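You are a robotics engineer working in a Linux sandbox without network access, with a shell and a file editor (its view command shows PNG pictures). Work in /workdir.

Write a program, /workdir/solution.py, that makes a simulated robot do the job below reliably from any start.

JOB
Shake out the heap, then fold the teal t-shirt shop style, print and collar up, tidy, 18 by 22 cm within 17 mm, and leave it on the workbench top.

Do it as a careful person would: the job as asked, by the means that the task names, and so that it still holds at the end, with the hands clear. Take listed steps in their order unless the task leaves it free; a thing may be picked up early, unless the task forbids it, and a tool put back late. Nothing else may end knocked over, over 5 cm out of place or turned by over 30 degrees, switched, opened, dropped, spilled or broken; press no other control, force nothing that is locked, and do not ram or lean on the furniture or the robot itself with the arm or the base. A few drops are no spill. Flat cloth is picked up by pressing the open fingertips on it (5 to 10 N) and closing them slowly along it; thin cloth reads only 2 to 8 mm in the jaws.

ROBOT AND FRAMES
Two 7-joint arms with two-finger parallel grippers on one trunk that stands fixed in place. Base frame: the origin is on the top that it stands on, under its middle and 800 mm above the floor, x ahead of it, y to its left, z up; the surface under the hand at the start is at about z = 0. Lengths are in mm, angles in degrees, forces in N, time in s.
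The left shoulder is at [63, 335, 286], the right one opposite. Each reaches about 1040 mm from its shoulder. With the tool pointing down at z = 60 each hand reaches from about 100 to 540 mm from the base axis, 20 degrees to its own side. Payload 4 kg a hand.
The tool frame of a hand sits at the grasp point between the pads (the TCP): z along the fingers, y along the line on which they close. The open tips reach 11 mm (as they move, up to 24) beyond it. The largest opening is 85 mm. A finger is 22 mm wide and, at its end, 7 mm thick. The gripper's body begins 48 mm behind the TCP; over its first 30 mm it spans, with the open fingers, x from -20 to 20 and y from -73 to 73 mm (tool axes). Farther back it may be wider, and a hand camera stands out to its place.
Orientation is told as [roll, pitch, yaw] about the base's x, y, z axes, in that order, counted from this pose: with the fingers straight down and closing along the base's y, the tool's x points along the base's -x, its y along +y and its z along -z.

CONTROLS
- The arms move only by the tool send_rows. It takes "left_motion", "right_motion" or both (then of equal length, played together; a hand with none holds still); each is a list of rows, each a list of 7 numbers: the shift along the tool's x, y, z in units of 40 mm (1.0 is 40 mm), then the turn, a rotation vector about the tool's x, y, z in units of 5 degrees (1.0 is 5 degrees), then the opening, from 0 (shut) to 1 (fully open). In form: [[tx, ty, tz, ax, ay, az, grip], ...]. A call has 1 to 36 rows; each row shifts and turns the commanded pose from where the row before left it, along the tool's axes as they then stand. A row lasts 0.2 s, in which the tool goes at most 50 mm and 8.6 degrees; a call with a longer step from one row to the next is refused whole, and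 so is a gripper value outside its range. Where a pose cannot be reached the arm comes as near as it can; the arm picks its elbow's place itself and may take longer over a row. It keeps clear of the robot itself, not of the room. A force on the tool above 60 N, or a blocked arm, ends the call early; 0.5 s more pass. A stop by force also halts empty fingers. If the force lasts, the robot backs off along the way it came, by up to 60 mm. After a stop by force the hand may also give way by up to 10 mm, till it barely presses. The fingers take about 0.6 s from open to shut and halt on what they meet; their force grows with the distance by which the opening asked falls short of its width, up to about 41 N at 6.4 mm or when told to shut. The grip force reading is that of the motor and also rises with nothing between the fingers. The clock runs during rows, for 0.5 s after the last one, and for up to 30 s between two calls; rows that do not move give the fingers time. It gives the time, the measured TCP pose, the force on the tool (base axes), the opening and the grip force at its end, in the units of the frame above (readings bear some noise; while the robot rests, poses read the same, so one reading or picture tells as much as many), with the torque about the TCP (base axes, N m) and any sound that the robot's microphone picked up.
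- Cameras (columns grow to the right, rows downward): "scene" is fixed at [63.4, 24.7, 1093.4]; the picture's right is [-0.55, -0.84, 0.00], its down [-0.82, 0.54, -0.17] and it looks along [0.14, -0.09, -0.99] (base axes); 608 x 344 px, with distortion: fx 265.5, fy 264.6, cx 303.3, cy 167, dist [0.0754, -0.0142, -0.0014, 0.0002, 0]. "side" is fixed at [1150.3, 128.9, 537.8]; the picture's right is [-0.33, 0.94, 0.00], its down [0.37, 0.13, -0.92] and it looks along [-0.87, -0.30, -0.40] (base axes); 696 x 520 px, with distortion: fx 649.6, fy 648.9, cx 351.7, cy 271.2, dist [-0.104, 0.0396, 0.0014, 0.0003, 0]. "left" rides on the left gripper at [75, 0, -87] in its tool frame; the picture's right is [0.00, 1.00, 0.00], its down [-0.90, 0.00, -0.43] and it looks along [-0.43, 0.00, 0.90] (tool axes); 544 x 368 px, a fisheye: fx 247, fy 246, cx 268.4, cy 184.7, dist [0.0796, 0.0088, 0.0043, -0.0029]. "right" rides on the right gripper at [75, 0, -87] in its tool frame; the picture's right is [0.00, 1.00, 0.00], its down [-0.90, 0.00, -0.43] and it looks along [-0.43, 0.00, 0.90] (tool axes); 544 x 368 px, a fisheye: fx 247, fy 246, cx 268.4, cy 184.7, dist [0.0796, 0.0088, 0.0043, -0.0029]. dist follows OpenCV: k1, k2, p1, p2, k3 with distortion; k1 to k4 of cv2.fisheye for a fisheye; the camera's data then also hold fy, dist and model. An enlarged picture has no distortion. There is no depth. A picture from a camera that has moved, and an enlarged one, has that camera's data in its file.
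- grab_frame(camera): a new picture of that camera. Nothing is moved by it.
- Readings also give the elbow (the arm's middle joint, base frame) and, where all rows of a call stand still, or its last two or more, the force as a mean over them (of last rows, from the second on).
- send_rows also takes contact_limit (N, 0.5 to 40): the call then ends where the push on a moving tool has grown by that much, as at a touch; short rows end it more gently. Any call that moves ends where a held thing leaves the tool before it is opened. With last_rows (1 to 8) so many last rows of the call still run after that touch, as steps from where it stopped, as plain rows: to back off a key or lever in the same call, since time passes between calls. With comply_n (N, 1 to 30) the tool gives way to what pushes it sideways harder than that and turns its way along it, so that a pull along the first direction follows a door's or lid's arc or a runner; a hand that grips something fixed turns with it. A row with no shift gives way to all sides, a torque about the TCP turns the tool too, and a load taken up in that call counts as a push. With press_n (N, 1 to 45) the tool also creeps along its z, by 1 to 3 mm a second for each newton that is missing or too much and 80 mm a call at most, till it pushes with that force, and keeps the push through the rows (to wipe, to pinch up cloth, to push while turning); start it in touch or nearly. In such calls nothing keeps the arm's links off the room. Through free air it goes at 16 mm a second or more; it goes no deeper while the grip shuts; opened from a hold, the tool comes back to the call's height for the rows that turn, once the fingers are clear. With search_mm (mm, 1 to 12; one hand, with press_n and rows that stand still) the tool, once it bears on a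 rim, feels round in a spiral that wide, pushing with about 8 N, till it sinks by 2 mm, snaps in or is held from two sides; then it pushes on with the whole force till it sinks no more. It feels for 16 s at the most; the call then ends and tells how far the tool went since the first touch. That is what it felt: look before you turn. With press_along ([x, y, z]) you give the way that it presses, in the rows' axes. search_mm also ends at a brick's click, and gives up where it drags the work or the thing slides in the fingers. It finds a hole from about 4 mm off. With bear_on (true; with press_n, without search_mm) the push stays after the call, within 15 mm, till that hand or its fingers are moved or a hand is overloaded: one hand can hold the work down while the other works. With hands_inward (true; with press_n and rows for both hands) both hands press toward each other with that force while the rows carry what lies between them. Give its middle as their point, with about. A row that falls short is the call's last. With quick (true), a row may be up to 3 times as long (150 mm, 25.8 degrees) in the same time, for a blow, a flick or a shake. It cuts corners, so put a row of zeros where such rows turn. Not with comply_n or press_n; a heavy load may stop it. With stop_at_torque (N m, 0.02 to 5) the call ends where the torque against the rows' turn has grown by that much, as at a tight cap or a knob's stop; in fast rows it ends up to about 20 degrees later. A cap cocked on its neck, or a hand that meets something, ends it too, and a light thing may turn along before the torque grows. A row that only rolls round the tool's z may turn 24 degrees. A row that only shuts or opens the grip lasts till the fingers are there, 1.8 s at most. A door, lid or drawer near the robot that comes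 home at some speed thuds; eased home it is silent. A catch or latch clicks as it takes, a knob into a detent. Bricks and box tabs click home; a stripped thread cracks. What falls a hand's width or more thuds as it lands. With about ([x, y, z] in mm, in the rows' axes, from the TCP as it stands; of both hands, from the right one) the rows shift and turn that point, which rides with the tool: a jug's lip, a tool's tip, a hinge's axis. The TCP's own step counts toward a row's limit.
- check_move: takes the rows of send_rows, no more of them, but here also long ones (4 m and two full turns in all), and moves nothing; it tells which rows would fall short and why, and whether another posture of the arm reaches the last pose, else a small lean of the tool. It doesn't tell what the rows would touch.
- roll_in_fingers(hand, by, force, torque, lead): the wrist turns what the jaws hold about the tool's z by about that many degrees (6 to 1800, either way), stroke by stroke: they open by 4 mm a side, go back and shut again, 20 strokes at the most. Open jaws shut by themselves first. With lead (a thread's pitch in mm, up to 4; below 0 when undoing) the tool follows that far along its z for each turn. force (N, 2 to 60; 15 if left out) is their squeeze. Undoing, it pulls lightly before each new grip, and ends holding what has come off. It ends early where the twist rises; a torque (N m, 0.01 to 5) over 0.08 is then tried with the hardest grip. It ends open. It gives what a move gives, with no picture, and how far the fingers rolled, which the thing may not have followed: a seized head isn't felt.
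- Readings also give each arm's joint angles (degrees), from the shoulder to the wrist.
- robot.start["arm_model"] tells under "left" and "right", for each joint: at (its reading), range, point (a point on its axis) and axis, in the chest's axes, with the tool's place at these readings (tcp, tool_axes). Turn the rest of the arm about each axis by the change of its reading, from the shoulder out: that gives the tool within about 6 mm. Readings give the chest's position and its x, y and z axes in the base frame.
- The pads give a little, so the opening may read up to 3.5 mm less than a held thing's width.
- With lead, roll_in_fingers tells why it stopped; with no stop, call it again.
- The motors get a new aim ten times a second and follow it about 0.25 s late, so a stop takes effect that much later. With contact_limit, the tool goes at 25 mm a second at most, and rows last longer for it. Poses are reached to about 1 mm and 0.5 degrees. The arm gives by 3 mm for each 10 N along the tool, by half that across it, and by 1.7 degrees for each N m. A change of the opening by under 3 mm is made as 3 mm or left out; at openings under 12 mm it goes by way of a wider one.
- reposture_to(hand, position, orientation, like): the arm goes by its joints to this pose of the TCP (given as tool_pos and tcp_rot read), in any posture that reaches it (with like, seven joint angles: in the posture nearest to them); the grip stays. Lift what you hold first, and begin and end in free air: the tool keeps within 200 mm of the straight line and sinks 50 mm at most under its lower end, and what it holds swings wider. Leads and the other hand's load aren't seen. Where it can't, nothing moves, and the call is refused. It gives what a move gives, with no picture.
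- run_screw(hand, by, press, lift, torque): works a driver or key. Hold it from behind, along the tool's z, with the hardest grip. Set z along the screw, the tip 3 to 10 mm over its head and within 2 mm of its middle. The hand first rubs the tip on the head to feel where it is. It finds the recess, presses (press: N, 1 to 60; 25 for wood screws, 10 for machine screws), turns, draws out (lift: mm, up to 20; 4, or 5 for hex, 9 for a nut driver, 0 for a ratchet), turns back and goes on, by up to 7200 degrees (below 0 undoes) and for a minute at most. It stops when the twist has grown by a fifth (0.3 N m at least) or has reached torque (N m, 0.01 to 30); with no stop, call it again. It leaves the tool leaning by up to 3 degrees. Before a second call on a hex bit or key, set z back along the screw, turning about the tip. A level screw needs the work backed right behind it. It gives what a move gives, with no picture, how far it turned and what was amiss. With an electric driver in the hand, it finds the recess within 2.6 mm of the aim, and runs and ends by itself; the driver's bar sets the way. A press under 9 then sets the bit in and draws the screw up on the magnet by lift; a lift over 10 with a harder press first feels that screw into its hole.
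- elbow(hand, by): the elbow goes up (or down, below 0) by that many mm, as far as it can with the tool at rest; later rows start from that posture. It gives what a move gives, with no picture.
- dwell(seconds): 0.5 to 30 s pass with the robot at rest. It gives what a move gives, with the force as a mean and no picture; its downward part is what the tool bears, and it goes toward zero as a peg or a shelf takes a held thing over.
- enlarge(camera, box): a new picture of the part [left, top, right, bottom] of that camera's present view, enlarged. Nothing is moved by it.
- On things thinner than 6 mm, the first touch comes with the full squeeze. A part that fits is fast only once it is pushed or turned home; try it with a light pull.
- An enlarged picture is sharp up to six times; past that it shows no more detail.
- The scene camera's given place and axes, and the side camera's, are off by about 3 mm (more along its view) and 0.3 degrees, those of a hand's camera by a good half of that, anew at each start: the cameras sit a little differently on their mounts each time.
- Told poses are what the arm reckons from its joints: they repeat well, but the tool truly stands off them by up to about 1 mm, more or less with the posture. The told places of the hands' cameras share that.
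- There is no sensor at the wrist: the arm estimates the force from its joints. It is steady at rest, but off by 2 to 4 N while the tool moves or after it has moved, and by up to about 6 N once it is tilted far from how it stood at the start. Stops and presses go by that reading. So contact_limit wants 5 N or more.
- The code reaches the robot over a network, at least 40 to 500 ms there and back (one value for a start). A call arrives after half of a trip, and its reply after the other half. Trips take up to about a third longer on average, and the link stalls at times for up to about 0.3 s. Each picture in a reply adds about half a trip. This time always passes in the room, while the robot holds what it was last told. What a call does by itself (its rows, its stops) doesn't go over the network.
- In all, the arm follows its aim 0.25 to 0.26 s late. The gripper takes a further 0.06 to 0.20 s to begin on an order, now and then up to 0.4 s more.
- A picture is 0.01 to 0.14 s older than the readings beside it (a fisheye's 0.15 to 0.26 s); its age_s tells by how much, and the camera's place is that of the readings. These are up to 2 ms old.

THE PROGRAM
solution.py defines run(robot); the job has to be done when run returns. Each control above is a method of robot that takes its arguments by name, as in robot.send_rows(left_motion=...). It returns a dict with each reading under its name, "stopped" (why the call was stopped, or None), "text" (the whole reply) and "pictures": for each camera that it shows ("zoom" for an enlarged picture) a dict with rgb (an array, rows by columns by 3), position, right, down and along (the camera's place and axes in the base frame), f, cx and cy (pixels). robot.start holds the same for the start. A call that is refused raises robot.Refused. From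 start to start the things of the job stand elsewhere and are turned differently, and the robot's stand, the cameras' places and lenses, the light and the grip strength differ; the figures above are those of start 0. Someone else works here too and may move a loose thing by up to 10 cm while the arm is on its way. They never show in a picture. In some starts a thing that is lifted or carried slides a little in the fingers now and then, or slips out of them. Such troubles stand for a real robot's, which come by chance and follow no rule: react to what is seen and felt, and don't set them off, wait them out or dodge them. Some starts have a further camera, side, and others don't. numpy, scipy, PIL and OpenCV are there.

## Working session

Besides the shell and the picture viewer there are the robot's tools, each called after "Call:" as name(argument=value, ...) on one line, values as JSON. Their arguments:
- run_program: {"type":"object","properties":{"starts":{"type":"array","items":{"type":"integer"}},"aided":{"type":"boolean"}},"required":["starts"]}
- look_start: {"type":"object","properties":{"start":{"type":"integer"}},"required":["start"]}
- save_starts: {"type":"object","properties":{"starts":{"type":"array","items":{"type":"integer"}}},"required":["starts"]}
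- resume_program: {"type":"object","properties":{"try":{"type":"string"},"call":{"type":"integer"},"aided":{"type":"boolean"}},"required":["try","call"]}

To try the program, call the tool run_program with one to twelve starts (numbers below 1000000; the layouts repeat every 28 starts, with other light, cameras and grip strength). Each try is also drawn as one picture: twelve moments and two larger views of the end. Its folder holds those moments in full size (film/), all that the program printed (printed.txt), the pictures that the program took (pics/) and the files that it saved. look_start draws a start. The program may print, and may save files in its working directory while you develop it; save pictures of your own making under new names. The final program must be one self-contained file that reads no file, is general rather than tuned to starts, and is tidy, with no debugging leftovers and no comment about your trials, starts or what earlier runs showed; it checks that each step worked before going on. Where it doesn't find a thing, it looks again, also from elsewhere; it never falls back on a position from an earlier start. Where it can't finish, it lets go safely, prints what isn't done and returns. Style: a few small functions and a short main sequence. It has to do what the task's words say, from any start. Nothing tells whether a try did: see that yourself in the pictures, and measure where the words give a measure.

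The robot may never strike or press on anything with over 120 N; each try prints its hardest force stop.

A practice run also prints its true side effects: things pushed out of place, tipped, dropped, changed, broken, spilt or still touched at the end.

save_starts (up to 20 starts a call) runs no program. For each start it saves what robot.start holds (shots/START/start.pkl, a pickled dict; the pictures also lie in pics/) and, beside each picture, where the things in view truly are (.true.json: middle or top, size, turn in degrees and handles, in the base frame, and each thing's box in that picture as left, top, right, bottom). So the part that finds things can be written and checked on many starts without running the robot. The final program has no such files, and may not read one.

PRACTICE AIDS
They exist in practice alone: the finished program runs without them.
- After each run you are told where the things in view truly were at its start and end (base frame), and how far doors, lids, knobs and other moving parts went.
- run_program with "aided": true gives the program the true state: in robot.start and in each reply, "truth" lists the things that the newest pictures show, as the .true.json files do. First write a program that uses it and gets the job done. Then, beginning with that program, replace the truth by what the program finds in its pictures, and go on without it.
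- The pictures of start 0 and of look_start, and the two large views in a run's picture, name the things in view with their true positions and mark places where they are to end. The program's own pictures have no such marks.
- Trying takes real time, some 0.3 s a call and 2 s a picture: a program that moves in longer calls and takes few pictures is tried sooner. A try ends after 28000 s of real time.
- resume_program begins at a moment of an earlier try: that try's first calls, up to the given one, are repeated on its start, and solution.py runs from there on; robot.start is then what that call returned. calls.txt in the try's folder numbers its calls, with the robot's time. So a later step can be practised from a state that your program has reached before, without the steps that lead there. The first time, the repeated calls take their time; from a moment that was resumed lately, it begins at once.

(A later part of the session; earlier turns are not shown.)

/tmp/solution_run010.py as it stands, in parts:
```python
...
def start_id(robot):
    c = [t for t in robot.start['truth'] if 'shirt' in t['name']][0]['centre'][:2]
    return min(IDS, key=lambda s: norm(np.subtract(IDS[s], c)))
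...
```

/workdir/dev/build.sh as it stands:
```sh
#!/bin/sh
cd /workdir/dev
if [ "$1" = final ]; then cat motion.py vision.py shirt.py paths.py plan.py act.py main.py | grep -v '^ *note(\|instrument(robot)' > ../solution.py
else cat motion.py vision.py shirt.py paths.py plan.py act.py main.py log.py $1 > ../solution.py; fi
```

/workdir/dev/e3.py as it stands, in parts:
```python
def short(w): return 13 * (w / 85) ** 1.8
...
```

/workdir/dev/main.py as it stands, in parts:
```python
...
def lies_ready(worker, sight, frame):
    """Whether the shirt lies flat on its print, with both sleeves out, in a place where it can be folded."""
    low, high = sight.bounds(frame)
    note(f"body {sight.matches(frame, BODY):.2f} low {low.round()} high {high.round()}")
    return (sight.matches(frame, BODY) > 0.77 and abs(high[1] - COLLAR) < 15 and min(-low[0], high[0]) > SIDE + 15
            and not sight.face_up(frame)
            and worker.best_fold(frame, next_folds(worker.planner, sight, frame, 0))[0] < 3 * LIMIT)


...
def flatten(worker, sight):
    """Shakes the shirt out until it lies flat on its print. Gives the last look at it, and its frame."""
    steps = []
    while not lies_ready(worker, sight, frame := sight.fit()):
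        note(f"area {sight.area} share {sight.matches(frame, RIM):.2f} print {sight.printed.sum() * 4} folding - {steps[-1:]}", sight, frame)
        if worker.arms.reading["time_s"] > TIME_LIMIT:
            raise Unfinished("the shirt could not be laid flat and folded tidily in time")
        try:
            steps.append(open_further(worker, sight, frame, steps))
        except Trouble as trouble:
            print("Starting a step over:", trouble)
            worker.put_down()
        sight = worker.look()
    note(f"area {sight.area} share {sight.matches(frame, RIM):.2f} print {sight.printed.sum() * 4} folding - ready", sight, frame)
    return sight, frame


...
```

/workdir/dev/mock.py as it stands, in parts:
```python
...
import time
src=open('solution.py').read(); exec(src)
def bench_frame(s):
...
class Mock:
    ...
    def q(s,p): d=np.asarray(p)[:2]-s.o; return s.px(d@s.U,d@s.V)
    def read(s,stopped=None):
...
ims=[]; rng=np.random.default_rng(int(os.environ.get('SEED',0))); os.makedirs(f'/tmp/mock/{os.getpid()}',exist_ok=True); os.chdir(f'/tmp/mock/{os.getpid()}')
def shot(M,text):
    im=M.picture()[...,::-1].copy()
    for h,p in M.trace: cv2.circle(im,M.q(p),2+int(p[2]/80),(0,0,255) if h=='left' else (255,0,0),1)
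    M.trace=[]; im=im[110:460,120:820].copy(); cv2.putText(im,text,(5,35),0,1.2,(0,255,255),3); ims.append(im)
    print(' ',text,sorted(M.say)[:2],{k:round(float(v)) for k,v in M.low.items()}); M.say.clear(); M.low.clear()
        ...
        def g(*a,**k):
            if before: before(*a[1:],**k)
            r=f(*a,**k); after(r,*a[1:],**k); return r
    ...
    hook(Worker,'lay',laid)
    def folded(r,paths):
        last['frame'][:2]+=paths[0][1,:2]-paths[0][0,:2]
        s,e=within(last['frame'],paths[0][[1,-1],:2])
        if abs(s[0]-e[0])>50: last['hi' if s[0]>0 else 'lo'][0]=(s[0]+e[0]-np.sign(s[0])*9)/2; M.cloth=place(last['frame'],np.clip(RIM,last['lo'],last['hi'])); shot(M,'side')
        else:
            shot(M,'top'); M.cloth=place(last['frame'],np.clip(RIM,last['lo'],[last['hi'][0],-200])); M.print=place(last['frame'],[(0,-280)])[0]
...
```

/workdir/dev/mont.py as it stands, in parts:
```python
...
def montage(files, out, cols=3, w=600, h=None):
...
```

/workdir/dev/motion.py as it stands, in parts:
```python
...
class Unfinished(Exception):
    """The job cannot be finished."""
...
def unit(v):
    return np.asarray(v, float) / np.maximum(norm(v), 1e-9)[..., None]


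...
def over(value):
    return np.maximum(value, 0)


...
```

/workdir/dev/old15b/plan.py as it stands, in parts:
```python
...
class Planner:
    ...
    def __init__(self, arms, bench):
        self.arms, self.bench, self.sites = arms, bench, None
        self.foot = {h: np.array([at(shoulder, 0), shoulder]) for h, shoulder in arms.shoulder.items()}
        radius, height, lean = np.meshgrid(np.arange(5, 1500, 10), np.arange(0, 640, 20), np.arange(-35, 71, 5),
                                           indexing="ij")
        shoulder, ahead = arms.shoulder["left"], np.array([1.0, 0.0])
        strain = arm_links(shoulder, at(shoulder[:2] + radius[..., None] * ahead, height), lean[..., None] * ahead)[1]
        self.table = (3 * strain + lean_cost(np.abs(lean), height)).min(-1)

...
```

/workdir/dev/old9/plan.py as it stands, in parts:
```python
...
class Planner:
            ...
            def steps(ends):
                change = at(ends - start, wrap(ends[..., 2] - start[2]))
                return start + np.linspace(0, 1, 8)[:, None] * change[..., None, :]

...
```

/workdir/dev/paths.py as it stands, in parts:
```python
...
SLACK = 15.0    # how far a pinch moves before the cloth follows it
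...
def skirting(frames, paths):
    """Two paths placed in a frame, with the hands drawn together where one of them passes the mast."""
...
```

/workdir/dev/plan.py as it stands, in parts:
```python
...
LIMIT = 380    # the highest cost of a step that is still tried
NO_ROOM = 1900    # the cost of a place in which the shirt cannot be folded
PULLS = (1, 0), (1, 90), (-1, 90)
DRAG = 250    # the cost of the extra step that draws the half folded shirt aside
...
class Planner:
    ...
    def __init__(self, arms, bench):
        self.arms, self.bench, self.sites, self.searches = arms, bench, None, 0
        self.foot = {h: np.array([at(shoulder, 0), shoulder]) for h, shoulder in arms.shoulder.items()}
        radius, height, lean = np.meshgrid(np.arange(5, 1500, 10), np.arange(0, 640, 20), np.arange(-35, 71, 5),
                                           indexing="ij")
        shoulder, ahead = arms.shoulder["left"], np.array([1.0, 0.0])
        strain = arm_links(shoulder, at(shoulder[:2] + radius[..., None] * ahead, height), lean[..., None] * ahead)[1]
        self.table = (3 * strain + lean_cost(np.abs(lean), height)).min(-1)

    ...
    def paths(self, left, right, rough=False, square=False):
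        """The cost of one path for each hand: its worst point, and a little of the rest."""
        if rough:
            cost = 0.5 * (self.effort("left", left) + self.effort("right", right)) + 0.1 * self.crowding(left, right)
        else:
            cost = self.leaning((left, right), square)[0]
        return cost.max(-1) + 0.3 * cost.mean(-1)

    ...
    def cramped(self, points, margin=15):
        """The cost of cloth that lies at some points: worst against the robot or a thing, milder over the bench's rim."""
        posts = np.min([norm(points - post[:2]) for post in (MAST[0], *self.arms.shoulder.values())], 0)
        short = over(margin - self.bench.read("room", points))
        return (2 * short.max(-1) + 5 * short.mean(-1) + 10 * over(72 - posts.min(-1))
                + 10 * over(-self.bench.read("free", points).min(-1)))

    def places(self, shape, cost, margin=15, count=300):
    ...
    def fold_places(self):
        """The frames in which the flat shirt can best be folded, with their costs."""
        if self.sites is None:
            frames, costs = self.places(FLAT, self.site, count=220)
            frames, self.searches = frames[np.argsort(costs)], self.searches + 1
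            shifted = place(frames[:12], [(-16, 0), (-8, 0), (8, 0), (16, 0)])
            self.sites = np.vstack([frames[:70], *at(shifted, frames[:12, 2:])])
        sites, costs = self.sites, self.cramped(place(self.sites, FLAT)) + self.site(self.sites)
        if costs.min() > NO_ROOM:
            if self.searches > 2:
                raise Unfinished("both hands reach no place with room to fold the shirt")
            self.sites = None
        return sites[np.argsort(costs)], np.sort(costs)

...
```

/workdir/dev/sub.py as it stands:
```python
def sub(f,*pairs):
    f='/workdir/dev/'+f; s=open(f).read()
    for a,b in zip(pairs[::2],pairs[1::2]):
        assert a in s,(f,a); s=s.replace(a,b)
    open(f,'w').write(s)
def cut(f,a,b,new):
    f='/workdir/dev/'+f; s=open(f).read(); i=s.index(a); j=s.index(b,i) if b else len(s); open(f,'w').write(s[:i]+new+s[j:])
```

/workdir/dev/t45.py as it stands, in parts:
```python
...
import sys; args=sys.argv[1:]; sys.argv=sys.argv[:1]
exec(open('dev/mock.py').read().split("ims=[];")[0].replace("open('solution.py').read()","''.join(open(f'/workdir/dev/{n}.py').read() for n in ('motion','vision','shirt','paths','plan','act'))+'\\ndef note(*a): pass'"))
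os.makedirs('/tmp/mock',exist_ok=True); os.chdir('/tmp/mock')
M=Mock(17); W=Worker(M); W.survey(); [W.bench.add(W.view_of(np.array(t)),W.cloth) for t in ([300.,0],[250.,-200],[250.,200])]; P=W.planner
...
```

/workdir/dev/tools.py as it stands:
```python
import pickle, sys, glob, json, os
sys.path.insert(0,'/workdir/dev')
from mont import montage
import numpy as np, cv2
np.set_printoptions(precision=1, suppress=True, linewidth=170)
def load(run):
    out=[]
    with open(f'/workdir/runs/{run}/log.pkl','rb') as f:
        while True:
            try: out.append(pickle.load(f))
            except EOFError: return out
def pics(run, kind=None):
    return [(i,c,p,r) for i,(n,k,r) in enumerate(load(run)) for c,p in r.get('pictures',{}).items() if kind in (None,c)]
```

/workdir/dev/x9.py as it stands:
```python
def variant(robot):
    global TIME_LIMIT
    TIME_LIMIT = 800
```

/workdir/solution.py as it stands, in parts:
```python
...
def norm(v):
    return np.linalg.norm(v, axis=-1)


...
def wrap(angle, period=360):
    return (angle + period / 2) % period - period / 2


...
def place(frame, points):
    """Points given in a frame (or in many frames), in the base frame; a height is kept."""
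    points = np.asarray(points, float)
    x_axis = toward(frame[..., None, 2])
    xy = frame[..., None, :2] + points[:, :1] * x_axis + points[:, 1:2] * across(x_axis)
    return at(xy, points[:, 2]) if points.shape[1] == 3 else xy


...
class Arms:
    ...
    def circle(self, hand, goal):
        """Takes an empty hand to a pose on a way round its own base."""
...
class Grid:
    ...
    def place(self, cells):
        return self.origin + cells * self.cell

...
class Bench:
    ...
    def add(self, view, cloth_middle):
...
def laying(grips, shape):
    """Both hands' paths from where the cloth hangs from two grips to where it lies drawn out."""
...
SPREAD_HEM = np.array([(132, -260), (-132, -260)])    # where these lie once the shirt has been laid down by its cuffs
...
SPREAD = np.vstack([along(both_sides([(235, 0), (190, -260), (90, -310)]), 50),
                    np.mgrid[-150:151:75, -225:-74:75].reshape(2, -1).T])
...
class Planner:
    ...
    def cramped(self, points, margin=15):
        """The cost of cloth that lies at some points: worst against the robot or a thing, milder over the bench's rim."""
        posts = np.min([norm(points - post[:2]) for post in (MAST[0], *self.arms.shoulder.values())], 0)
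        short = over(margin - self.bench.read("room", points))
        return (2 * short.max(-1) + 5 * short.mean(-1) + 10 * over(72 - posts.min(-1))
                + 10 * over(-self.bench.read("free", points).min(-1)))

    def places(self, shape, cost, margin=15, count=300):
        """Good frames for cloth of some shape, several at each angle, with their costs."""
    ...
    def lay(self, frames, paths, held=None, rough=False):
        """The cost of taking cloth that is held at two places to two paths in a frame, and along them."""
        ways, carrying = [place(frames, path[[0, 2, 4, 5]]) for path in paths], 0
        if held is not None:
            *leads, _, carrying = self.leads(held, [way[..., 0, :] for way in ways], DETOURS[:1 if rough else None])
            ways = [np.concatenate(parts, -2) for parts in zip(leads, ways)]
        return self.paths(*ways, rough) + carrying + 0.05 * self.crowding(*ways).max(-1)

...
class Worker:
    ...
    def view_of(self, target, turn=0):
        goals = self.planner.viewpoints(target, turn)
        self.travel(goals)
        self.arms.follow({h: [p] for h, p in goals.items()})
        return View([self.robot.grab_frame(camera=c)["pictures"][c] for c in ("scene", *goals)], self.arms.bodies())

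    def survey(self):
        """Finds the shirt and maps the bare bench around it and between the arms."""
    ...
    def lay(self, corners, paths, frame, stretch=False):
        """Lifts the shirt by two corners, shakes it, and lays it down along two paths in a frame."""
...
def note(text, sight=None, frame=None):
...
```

```bash
cd /workdir && python3 - <<'E'
import sys; sys.path.insert(0,'dev')
from sub import *
sub('mock.py',"""    def folded(r,paths):
""","""    def folded(r,paths):
        if paths[0][1:,2].max()<20:
            d=paths[0][-1,:2]-paths[0][0,:2]; d-=SLACK*unit(d); last['frame'][:2]+=d; M.cloth=M.cloth+d; return shot(M,'drag')
""")
E
sh dev/build.sh x9.py && rm -f v/a.png v/b.png && (V=1 timeout 500 python3 dev/mock.py 17 1 4 > /tmp/ma.txt 2>&1 & OUT=b V=1 timeout 500 python3 dev/mock.py 9 6 > /tmp/mb.txt 2>&1; wait); grep -v "PLAN\|area" /tmp/ma.txt | cut -c1-150 | head -62; grep -v "PLAN\|rect\|area" /tmp/mb.txt | cut -c1-150 | head -50
```

```text
  17 tip [] {'strain': 7, 'j7': 104, 'arm': 358, 'mast': 342, 'cam': 236, 'post': 262}
  lay [] {'strain': 0, 'j7': 131, 'arm': 180, 'mast': 198, 'cam': 182, 'post': 177}
  lay [] {'strain': 12, 'j7': 154, 'arm': 125, 'mast': 115, 'cam': 76, 'post': 114}
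  lay [] {'strain': 8, 'j7': 136, 'arm': 125, 'mast': 97, 'cam': 113, 'post': 80}
  lay ['l strain 47 j7 7 z 244'] {'strain': 48, 'j7': 147, 'arm': 181, 'mast': 78, 'cam': 187, 'post': 84}
  lay [] {'strain': 23, 'j7': 150, 'arm': 125, 'mast': 115, 'cam': 120, 'post': 114}
  lay [] {'strain': 6, 'j7': 136, 'arm': 125, 'mast': 101, 'cam': 118, 'post': 93}
  lay ['l strain 32 j7 -69 z 232', 'l strain 80 j7 3 z 244'] {'strain': 88, 'j7': 146, 'arm': 174, 'mast': 100, 'cam': 147, 'post': 106}
  lay ['l strain 20 j7 -70 z 377'] {'strain': 22, 'j7': 150, 'arm': 125, 'mast': 115, 'cam': 109, 'post': 114}
  lay ['l strain 29 j7 66 z 253', 'l strain 75 j7 8 z 244'] {'strain': 75, 'j7': 147, 'arm': 168, 'mast': 90, 'cam': 171, 'post': 95}
  lay [] {'strain': 12, 'j7': 150, 'arm': 125, 'mast': 115, 'cam': 111, 'post': 114}
  lay [] {'strain': 6, 'j7': 136, 'arm': 125, 'mast': 112, 'cam': 127, 'post': 106}
  lay ['l strain 27 j7 -10 z 240'] {'strain': 27, 'j7': 148, 'arm': 184, 'mast': 88, 'cam': 187, 'post': 90}
  lay [] {'strain': 7, 'j7': 150, 'arm': 124, 'mast': 114, 'cam': 130, 'post': 118}
  lay [] {'strain': 5, 'j7': 130, 'arm': 124, 'mast': 100, 'cam': 156, 'post': 84}
  lay ['l strain 120 j7 -24 z 240', 'l strain 75 j7 43 z 250'] {'strain': 125, 'j7': 147, 'arm': 183, 'mast': 85, 'cam': 140, 'post': 85}
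  lay [] {'strain': 7, 'j7': 150, 'arm': 125, 'mast': 115, 'cam': 125, 'post': 114}
  lay [] {'strain': 13, 'j7': 136, 'arm': 125, 'mast': 92, 'cam': 115, 'post': 90}
  lay ['l strain 33 j7 -68 z 232', 'l strain 89 j7 -26 z 240'] {'strain': 89, 'j7': 146, 'arm': 179, 'mast': 95, 'cam': 147, 'post': 101}
  lay ['l strain 20 j7 -70 z 377'] {'strain': 22, 'j7': 150, 'arm': 125, 'mast': 115, 'cam': 109, 'post': 114}
  lay [] {'strain': 8, 'j7': 136, 'arm': 125, 'mast': 106, 'cam': 118, 'post': 99}
Not done: the shirt could not be laid flat and folded tidily in time

17: sim 837 cpu 398
NOTE #11 t=9.8 sleeve hand 4481 2093 best place [ 257. -198. -158.] 1674
NOTE #28 t=39.8 chosen [ 56. 456. 128.] costs [1377, 1440]
NOTE #46 t=71.1 option 1 reach 134 lay 277 folding 1828 goal [ 224. -216. -165.]
NOTE #46 t=71.1 option -1 reach 2562 lay 381 folding 4001 goal [128.  24. 150.]
NOTE #46 t=71.1 chosen [ 224. -216. -165.] costs [2239]
NOTE #73 t=113.6 fold cost 1256 own 169 via [[[-129, -401], [-129, -401], [-44, -401]], [[-181, -116], [-181, -116], [-6, -116]]]
NOTE #73 t=113.6 option 1 reach 261 lay 279 folding 1814 goal [ 224. -216. -165.]
NOTE #73 t=113.6 option -1 reach 75 lay 373 folding 3986 goal [128.  24. 150.]
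NOTE #73 t=113.6 chosen [ 224. -216. -165.] costs [2354]
NOTE #98 t=153.9 fold cost 1342 own 153 via [[[-130, -401], [-130, -401], [-43, -401]], [[-182, -114], [-182, -114], [-5, -114]]]
NOTE #98 t=153.9 chosen [ 80. 456. 112.] costs [1611]
NOTE #119 t=190.9 option 1 reach 45 lay 283 folding 1820 goal [ 224. -216. -165.]
NOTE #119 t=190.9 option -1 reach 1602 lay 380 folding 3821 goal [128.  24. 150.]
NOTE #119 t=190.9 chosen [ 224. -216. -165.] costs [2148]
NOTE #146 t=233.6 fold cost 1231 own 143 via [[[-129, -401], [-129, -401], [-44, -401]], [[-182, -116], [-182, -116], [-5, -116]]]
NOTE #146 t=233.6 option 1 reach 306 lay 270 folding 1820 goal [ 224. -216. -165.]
NOTE #146 t=233.6 option -1 reach 95 lay 373 folding 3900 goal [128.  24. 150.]
NOTE #146 t=233.6 chosen [ 224. -216. -165.] costs [2395]
NOTE #171 t=274.3 fold cost 1227 own 202 via [[[-129, -395], [-129, -395], [-44, -395]], [[-184, -114], [-184, -114], [-3, -114]]]
NOTE #171 t=274.3 chosen [ 80. 432. 128.] costs [1717, 2741]
NOTE #193 t=312.0 option 1 reach 70 lay 310 folding 1803 goal [ 224. -216. -165.]
NOTE #193 t=312.0 option -1 reach 2064 lay 376 folding 3894 goal [128.  24. 150.]
NOTE #193 t=312.0 chosen [ 224. -216. -165.] costs [2183]
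NOTE #220 t=354.7 fold cost 1260 own 254 via [[[-129, -397], [-129, -397], [-44, -397]], [[-184, -116], [-184, -116], [-3, -116]]]
NOTE #220 t=354.7 option 1 reach 406 lay 270 folding 1785 goal [ 224. -216. -165.]
NOTE #220 t=354.7 option -1 reach 107 lay 374 folding 3872 goal [128.  24. 150.]
NOTE #220 t=354.7 chosen [104. 480. 105.] costs [1683, 1794, 2794]
NOTE #241 t=392.3 option 1 reach 101 lay 283 folding 1789 goal [ 224. -216. -165.]
NOTE #241 t=392.3 option -1 reach 1850 lay 386 folding 3917 goal [128.  24. 150.]
NOTE #241 t=392.3 chosen [ 224. -216. -165.] costs [2173]
NOTE #268 t=435.2 fold cost 1180 own 89 via [[[-129, -403], [-129, -403], [-44, -403]], [[-181, -116], [-181, -116], [-6, -116]]]
NOTE #268 t=435.2 option 1 reach 230 lay 270 folding 1782 goal [ 224. -216. -165.]
NOTE #268 t=435.2 option -1 reach 90 lay 372 folding 3825 goal [128.  24. 150.]
NOTE #268 t=435.2 chosen [ 224. -216. -165.] costs [2282]
NOTE #293 t=475.1 fold cost 1273 own 125 via [[[-129, -394], [-129, -394], [-44, -394]], [[-183, -117], [-183, -117], [-4, -117]]]
NOTE #293 t=475.1 chosen [104. 456. 105.] costs [1680]
NOTE #314 t=511.9 option 1 reach 101 lay 200 folding 1863 goal [ 233. -196. -165.]
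NOTE #314 t=511.9 option -1 reach 1289 lay 465 folding 3534 goal [152.  24. 150.]
  9 tip ['l strain 20 j7 -31 z 310'] {'strain': 21, 'j7': 105, 'arm': 219, 'mast': 251, 'cam': 204, 'post': 251}
  lay [] {'strain': 0, 'j7': 135, 'arm': 190, 'mast': 212, 'cam': 190, 'post': 187}
  lay [] {'strain': 7, 'j7': 150, 'arm': 147, 'mast': 115, 'cam': 105, 'post': 115}
  side [] {'strain': 0, 'j7': 134, 'arm': 223, 'mast': 249, 'cam': 189, 'post': 218}
  drag [] {'strain': 0, 'j7': 111, 'arm': 230, 'mast': 276, 'cam': 118, 'post': 248}
  side [] {'strain': 1, 'j7': 111, 'arm': 123, 'mast': 131, 'cam': 97, 'post': 85}
  top [] {'strain': 6, 'j7': 111, 'arm': 161, 'mast': 178, 'cam': 84, 'post': 164}
Folded to 170 by 221 mm.

9: sim 202 cpu 77
NOTE #12 t=9.8 sleeve hand 2943 1030 best place [ 264. -218. -165.] 916
NOTE #29 t=39.6 chosen [ 80. 432. 128.] costs [656, 714]
NOTE #48 t=71.2 option 1 reach 59 lay 138 folding 915 goal [ 264. -218. -165.]
NOTE #48 t=71.2 option -1 reach 2028 lay 375 folding 2235 goal [ 344.  168. -165.]
NOTE #48 t=71.2 chosen [ 264. -218. -165.] costs [1112]
NOTE #68 t=108.1 fold cost 737 own 87 via [[[-129, -400], [-129, -400], [-44, -400]], [[-181, -115], [-181, -115], [-6, -115]]]
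NOTE #68 t=108.1 fold cost 737 own 87 via [[[-129, -400], [-129, -400], [-44, -400]], [[-181, -115], [-181, -115], [-6, -115]]]
NOTE #82 t=130.6 fold cost 495 own 16 via [[[-58, -378], [-68, -378], [-138, -378]], [[-58, -80], [-68, -80], [-138, -80]]]
NOTE #96 t=152.3 fold cost 173 own 81 via [[[129, -396], [129, -396], [49, -396]], [[202, -115], [202, -115], [-11, -115]]]
NOTE #112 t=177.4 fold cost 57 own 57 via [[[-68, -32], [-68, -32], [-68, -415]], [[67, -31], [67, -31], [67, -416]]]

  6 tip [] {'strain': 7, 'j7': 149, 'arm': 358, 'mast': 342, 'cam': 236, 'post': 262}
  lay [] {'strain': 0, 'j7': 131, 'arm': 190, 'mast': 212, 'cam': 190, 'post': 187}
  lay [] {'strain': 14, 'j7': 150, 'arm': 162, 'mast': 131, 'cam': 121, 'post': 121}
  side [] {'strain': 0, 'j7': 133, 'arm': 222, 'mast': 221, 'cam': 106, 'post': 184}
  drag [] {'strain': 2, 'j7': 122, 'arm': 235, 'mast': 279, 'cam': 131, 'post': 243}
  side [] {'strain': 2, 'j7': 111, 'arm': 123, 'mast': 130, 'cam': 98, 'post': 76}
  top [] {'strain': 8, 'j7': 111, 'arm': 143, 'mast': 184, 'cam': 95, 'post': 159}
Folded to 170 by 220 mm.

6: sim 205 cpu 95
NOTE #11 t=9.8 sleeve hand 2816 1054 best place [ 280. -214. -165.] 950
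NOTE #28 t=39.6 chosen [ 80. 432. 128.] costs [651, 718]
NOTE #47 t=71.2 option 1 reach 56 lay 124 folding 917 goal [ 264. -194. -165.]
NOTE #47 t=71.2 option -1 reach 2042 lay 260 folding 2562 goal [176.   0. 158.]
NOTE #47 t=71.2 chosen [ 264. -194. -165.] costs [1097]
NOTE #67 t=107.3 fold cost 743 own 37 via [[[-129, -394], [-129, -394], [-44, -394]], [[-180, -115], [-180, -115], [-7, -115]]]
NOTE #67 t=107.3 fold cost 743 own 37 via [[[-129, -394], [-129, -394], [-44, -394]], [[-180, -115], [-180, -115], [-7, -115]]]
NOTE #87 t=134.7 fold cost 620 own 167 via [[[-59, -378], [-71, -378], [-154, -378]], [[-59, -80], [-71, -80], [-154, -80]]]
NOTE #101 t=156.2 fold cost 207 own 88 via [[[129, -394], [129, -394], [47, -394]], [[181, -114], [181, -114], [11, -114]]]
NOTE #116 t=180.0 fold cost 53 own 53 via [[[-73, -33], [-73, -33], [-73, -414]], [[71, -33], [71, -33], [71, -414]]]
```

```bash
cd /workdir && python3 - <<'E'
import sys; sys.path.insert(0,'dev')
from sub import *
sub('plan.py','''NO_ROOM = 1900    # the cost of a place in which the shirt cannot be folded
''','''FOLDS_LIMIT, NO_ROOM = 1400, 2200    # the highest cost of all folds together, and of a place for them
''')
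sub('main.py','[0] < 3 * LIMIT','[0] < FOLDS_LIMIT')
E
sh dev/build.sh x9.py && rm -f v/a.png v/b.png && (V=1 timeout 500 python3 dev/mock.py 17 > /tmp/ma.txt 2>&1 & OUT=b V=1 timeout 500 python3 dev/mock.py 1 4 > /tmp/mb.txt 2>&1; wait); grep -v "PLAN\|area" /tmp/ma.txt | cut -c1-150 | head -32; grep -v "PLAN\|rect\|area" /tmp/mb.txt | cut -c1-150 | head -40
```

```text
  17 tip [] {'strain': 7, 'j7': 104, 'arm': 358, 'mast': 342, 'cam': 236, 'post': 262}
  lay [] {'strain': 0, 'j7': 131, 'arm': 180, 'mast': 198, 'cam': 182, 'post': 177}
  lay [] {'strain': 12, 'j7': 154, 'arm': 125, 'mast': 115, 'cam': 76, 'post': 114}
  side [] {'strain': 0, 'j7': 136, 'arm': 215, 'mast': 212, 'cam': 187, 'post': 197}
  drag [] {'strain': 1, 'j7': 125, 'arm': 219, 'mast': 247, 'cam': 119, 'post': 228}
  side [] {'strain': 13, 'j7': 111, 'arm': 119, 'mast': 101, 'cam': 73, 'post': 69}
  top [] {'strain': 6, 'j7': 126, 'arm': 162, 'mast': 145, 'cam': 86, 'post': 147}
Folded to 169 by 221 mm.

17: sim 214 cpu 70
NOTE #11 t=9.8 sleeve hand 4481 2093 best place [ 257. -198. -158.] 1674
NOTE #28 t=39.8 chosen [ 56. 456. 128.] costs [1377, 1440]
NOTE #46 t=71.1 option 1 reach 134 lay 277 folding 1828 goal [ 224. -216. -165.]
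NOTE #46 t=71.1 option -1 reach 2562 lay 381 folding 4001 goal [128.  24. 150.]
NOTE #46 t=71.1 chosen [ 224. -216. -165.] costs [2239]
NOTE #73 t=113.6 fold cost 1256 own 169 via [[[-129, -401], [-129, -401], [-44, -401]], [[-181, -116], [-181, -116], [-6, -116]]]
NOTE #73 t=113.6 fold cost 1256 own 169 via [[[-129, -401], [-129, -401], [-44, -401]], [[-181, -116], [-181, -116], [-6, -116]]]
NOTE #93 t=141.0 rect [334. 433.] made 1 bounds [[-86.0, -419.0], [247.0, 13.0]] fill 0.72 print 48 frame [ 232. -208.  196.] tidy True
NOTE #93 t=141.0 fold cost 917 own 103 via [[[-60, -378], [-68, -378], [-125, -378]], [[-60, -80], [-68, -80], [-125, -80]]]
NOTE #107 t=162.1 rect [333. 432.] made 1 bounds [[-86.0, -419.0], [247.0, 12.0]] fill 0.75 print 60 frame [ 280. -194.  196.] tidy True
NOTE #107 t=162.1 fold cost 565 own 279 via [[[129, -395], [129, -395], [47, -395]], [[181, -115], [181, -115], [10, -115]]]
NOTE #124 t=189.1 rect [169. 433.] made 2 bounds [[-85.0, -420.0], [85.0, 13.0]] fill 0.96 print 0 frame [ 282. -194.  196.] tidy True
NOTE #124 t=189.1 fold cost 106 own 105 via [[[-68, -32], [-68, -32], [-68, -415]], [[68, -31], [68, -31], [68, -416]]]
NOTE #139 t=213.9 rect [169. 221.] made 3 bounds [[-85.0, -208.0], [85.0, 13.0]] fill 0.98 print 11892 frame [223.  10. 196.] tidy True
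```

View /workdir/v/a.png

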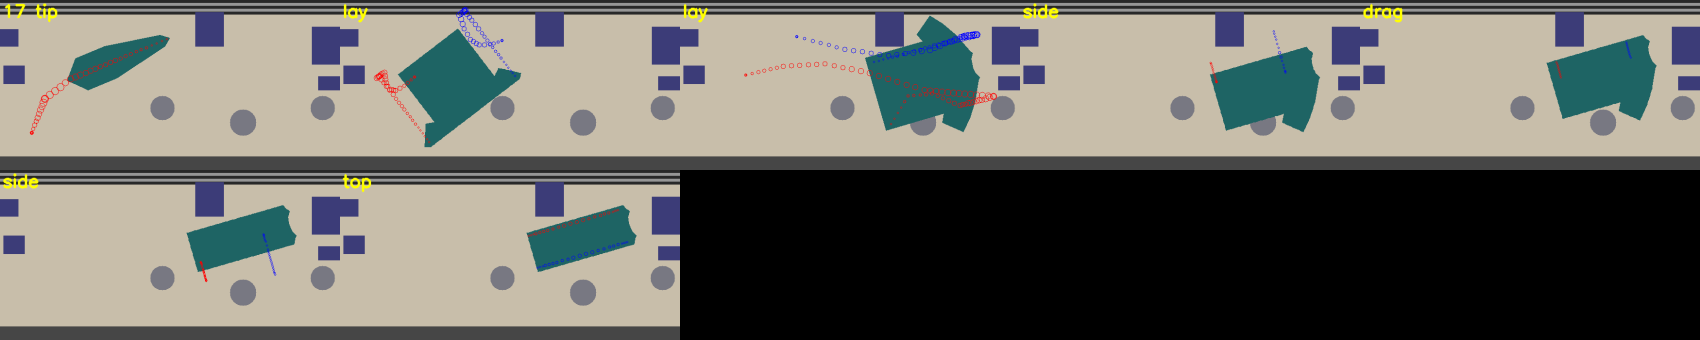

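```bash
cd /workdir && d=$(ls -td /tmp/mock/*/ | head -3); for x in $d; do echo $x; grep "NOTE" $x/log.txt | grep -v "grip\|body\|area" | head -12 | cut -c1-150; done
```

```text
/tmp/mock/11559/
NOTE #12 t=9.8 sleeve hand 5764 2895 best place [ 136. -240. -180.] 2172
NOTE #31 t=44.8 sleeve hand 6078 2518 best place [ 144. -216. -180.] 1858
NOTE #50 t=80.0 sleeve hand 6108 2466 best place [ 144. -216. -180.] 1824
NOTE #67 t=111.0 sleeve hand 6479 2729 best place [136. 240.   0.] 2048
NOTE #84 t=142.0 sleeve hand 6477 2728 best place [136. 240.   0.] 2054
NOTE #101 t=173.0 sleeve hand 6477 2728 best place [136. 240.   0.] 2054
NOTE #118 t=204.0 sleeve hand 6477 2728 best place [136. 240.   0.] 2054
NOTE #135 t=235.0 sleeve hand 6476 2728 best place [136. 240.   0.] 2054
NOTE #151 t=264.9 sleeve hand 6476 2728 best place [136. 240.   0.] 2056
NOTE #169 t=297.0 sleeve hand 6479 2728 best place [136. 240.   0.] 2056
NOTE #188 t=332.0 sleeve hand 6479 2728 best place [136. 240.   0.] 2056
NOTE #204 t=362.1 sleeve hand 6479 2729 best place [136. 240.   0.] 2057
/tmp/mock/11558/
NOTE #11 t=9.8 sleeve hand 4481 2093 best place [ 257. -198. -158.] 1674
NOTE #28 t=39.8 chosen [ 56. 456. 128.] costs [1377, 1440]
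NOTE #46 t=71.1 option 1 reach 134 lay 277 folding 1828 goal [ 224. -216. -165.]
NOTE #46 t=71.1 option -1 reach 2562 lay 381 folding 4001 goal [128.  24. 150.]
NOTE #46 t=71.1 chosen [ 224. -216. -165.] costs [2239]
NOTE #73 t=113.6 fold cost 1256 own 169 via [[[-129, -401], [-129, -401], [-44, -401]], [[-181, -116], [-181, -116], [-6, -116]]]
NOTE #73 t=113.6 fold cost 1256 own 169 via [[[-129, -401], [-129, -401], [-44, -401]], [[-181, -116], [-181, -116], [-6, -116]]]
NOTE #93 t=141.0 rect [334. 433.] made 1 bounds [[-86.0, -419.0], [247.0, 13.0]] fill 0.72 print 48 frame [ 232. -208.  196.] tidy True
NOTE #93 t=141.0 fold cost 917 own 103 via [[[-60, -378], [-68, -378], [-125, -378]], [[-60, -80], [-68, -80], [-125, -80]]]
NOTE #107 t=162.1 rect [333. 432.] made 1 bounds [[-86.0, -419.0], [247.0, 12.0]] fill 0.75 print 60 frame [ 280. -194.  196.] tidy True
NOTE #107 t=162.1 fold cost 565 own 279 via [[[129, -395], [129, -395], [47, -395]], [[181, -115], [181, -115], [10, -115]]]
NOTE #124 t=189.1 rect [169. 433.] made 2 bounds [[-85.0, -420.0], [85.0, 13.0]] fill 0.96 print 0 frame [ 282. -194.  196.] tidy True
/tmp/mock/11520/
NOTE #12 t=9.8 sleeve hand 5764 2895 best place [ 136. -240. -180.] 2172
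NOTE #31 t=44.8 sleeve hand 5614 2518 best place [ 144. -216. -180.] 1858
NOTE #50 t=80.0 sleeve hand 5610 2466 best place [ 144. -216. -180.] 1824
```

```bash
cd /workdir && cat > dev/t48.py <<'E'
# C: spread options
import sys; args=sys.argv[1:]; sys.argv=sys.argv[:1]
exec(open('dev/mock.py').read().split("ims=[];")[0].replace("open('solution.py').read()","''.join(open(f'/workdir/dev/{n}.py').read() for n in ('motion','vision','shirt','paths','plan','act'))+'\\ndef note(*a): pass'"))
os.makedirs('/tmp/mock',exist_ok=True); os.chdir('/tmp/mock'); np.set_printoptions(precision=0,suppress=True)
M=Mock(1); W=Worker(M); W.survey(); [W.bench.add(W.view_of(np.array(t)),W.cloth) for t in ([250.,-300],[200.,0],[250.,200],[0.,-500])]; P=W.planner
print(W.arms.shoulder, M.o, M.U)
grips=np.array([(1,0),(-1,0)])*200; ims=[]
for step in (1,-1):
    paths=laying(grips[::step],SPREAD)
    def cost(frames,rough):
        hem=P.paths(*(place(frames,[(x,y,0)]) for x,y in SPREAD_HEM[::step]),rough)
        return P.lay(frames,paths,None,rough)+np.minimum(hem,250)
    F,C=P.places(SPREAD,cost,count=400); seen=[]
    for i in np.argsort(C):
        f=F[i]
        if any(norm(f[:2]-g[:2])<80 and abs(wrap(f[2]-g[2]))<25 for g in seen): continue
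        seen.append(f); print(step,f,f'C {C[i]:.0f} cr {P.cramped(place(f,SPREAD)):.0f} lay {P.lay(f,paths):.0f} hem {P.paths(*(place(f,[(x,y,0)]) for x,y in SPREAD_HEM[::step])):.0f}')
        t=M.tex.copy(); [cv2.circle(t,M.q(p),3,(30,100,100),-1) for p in place(f,SPREAD)]
        for p,c in zip(skirting(f,paths),((255,0,0),(0,0,255))): cv2.polylines(t,[np.array([M.q(q) for q in p])],False,c,2)
        ims.append(t[110:460,120:820,::-1].copy())
        if len(seen)==5: break
montage(ims,'/workdir/v/a.png',5,340)
E
rm -f v/a.png; python3 dev/t48.py
```

```text
{'left': array([ 60., 330., 286.]), 'right': array([  60., -330.,  286.])} [-25. -40.] [0. 1.]
1 [ -64. -312.   60.] C 771 cr 571 lay 177 hem 23
1 [ -16. -240.   60.] C 810 cr 380 lay 391 hem 39
1 [  80. -216.    8.] C 844 cr 372 lay 409 hem 63
1 [ -16. -240.   22.] C 888 cr 409 lay 451 hem 28
1 [ -16. -336.   30.] C 924 cr 632 lay 249 hem 43
-1 [ 128. -432. -165.] C 750 cr 409 lay 270 hem 71
-1 [   8. -432.  172.] C 878 cr 389 lay 463 hem 26
-1 [ 296. -432. -105.] C 933 cr 495 lay 222 hem 215
-1 [ 320. -624. -120.] C 935 cr 301 lay 522 hem 111
-1 [ 200. -480. -128.] C 984 cr 548 lay 216 hem 220
```

View /workdir/v/a.png

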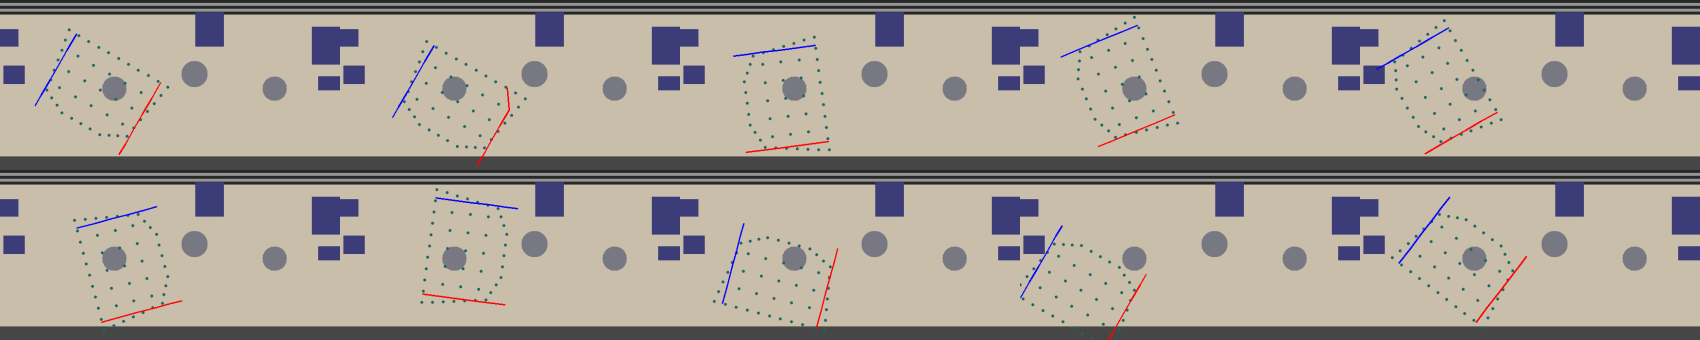

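```bash
cd /workdir && python3 - <<'E'
import sys; sys.path.insert(0,'dev')
from sub import *
sub('plan.py','''        return (2 * short.max(-1) + 5 * short.mean(-1) + 10 * over(72 - posts.min(-1))
                + 10 * over(-self.bench.read("free", points).min(-1)))
''','''        return (2 * short.max(-1) + 5 * short.mean(-1) + 10 * over(72 - posts.min(-1)) + 40 * over(58 - posts.min(-1))
                + 10 * over(-self.bench.read("free", points).min(-1)))
''','self.arms, self.bench, self.sites, self.searches = arms, bench, None, 0','self.arms, self.bench, self.sites = arms, bench, None',
'frames, self.searches = frames[np.argsort(costs)], self.searches + 1','frames = frames[np.argsort(costs)]',
'''            if self.searches > 2:
                raise Unfinished("both hands reach no place with room to fold the shirt")
''','')
sub('main.py','''        try:
            steps.append(''','''        if steps[-5:] == ["tip"] * 5:
            raise Unfinished("both hands reach no place with room to spread the shirt")
        try:
            steps.append(''')
E
cat > dev/x11.py <<'E'
def variant(robot):
    global TIME_LIMIT, is_tidy
    TIME_LIMIT = 700
    redo = [start_id(robot) in (0, 11, 2, 6)]
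    plain = is_tidy
    def is_tidy(sight, frame, made):
        if made == 3 and redo[0]:
            redo.append(0)
            if len(redo) == 3: redo[0] = None
            return False
        return plain(sight, frame, made)
E
sh dev/build.sh x11.py && rm -f v/a.png v/b.png && (V=1 timeout 500 python3 dev/mock.py 17 9 2 > /tmp/ma.txt 2>&1 & OUT=b V=1 timeout 500 python3 dev/mock.py 1 4 16 > /tmp/mb.txt 2>&1; wait); cat /tmp/ma.txt /tmp/mb.txt | grep  "sim\|Folded\|Not done\|chosen\|Error\|best place" | cut -c1-150
```

```text
Folded to 169 by 221 mm.
17: sim 214 cpu 71
NOTE #11 t=9.8 sleeve hand 4212 2093 best place [ 257. -198. -158.] 1674
NOTE #28 t=39.8 chosen [ 56. 456. 128.] costs [1377, 1440]
NOTE #46 t=71.1 chosen [ 224. -216. -165.] costs [2239]
Folded to 169 by 220 mm.
9: sim 207 cpu 77
NOTE #12 t=9.8 sleeve hand 2943 1030 best place [ 264. -218. -165.] 916
NOTE #29 t=39.6 chosen [ 80. 432. 128.] costs [656, 714]
NOTE #48 t=71.2 chosen [ 264. -218. -165.] costs [1112]
Folded to 172 by 222 mm.
2: sim 209 cpu 61
NOTE #18 t=14.7 sleeve hand 175 131 best place [248.   0. 165.] 72
NOTE #35 t=46.5 chosen [224. 312.  45.] costs [95, 106, 338, 398]
NOTE #55 t=78.0 chosen [193.   4. 150.] costs [146]
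Not done: both hands reach no place with room to spread the shirt
1: sim 175 cpu 109
NOTE #12 t=9.8 sleeve hand 6002 2963 best place [ 216. -266.  172.] 2029
NOTE #31 t=44.8 sleeve hand 6315 2518 best place [ 216. -266.  172.] 1939
NOTE #50 t=80.0 sleeve hand 6345 2466 best place [ 216. -266.  172.] 1875
NOTE #67 t=111.0 sleeve hand 6716 2729 best place [ 216. -266.  172.] 2008
NOTE #84 t=142.0 sleeve hand 6714 2728 best place [ 216. -266.  172.] 1977
Folded to 177 by 221 mm.
4: sim 175 cpu 62
NOTE #12 t=9.8 sleeve hand 237 231 best place [ 446. -306. -135.] 186
NOTE #27 t=39.6 chosen [ 152. -312.  120.] costs [153, 159, 433, 448]
NOTE #46 t=70.0 chosen [183.   4.  30.] costs [249]
Folded to 170 by 220 mm.
16: sim 178 cpu 61
NOTE #12 t=9.8 sleeve hand 284 240 best place [ 368.   72. -180.] 113
NOTE #28 t=39.1 chosen [200. 312.  60.] costs [106, 117, 545, 606]
NOTE #47 t=70.3 chosen [296.  48. 172.] costs [210]
```

```bash
cd /workdir && mkdir -p dev/old16 && cp dev/{motion,vision,shirt,paths,plan,act,main}.py dev/old16/ && tail -5 solution.py
```

```text
        if made == 3 and redo[0]:
            redo.append(0)
            if len(redo) == 3: redo[0] = None
            return False
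        return plain(sight, frame, made)
```

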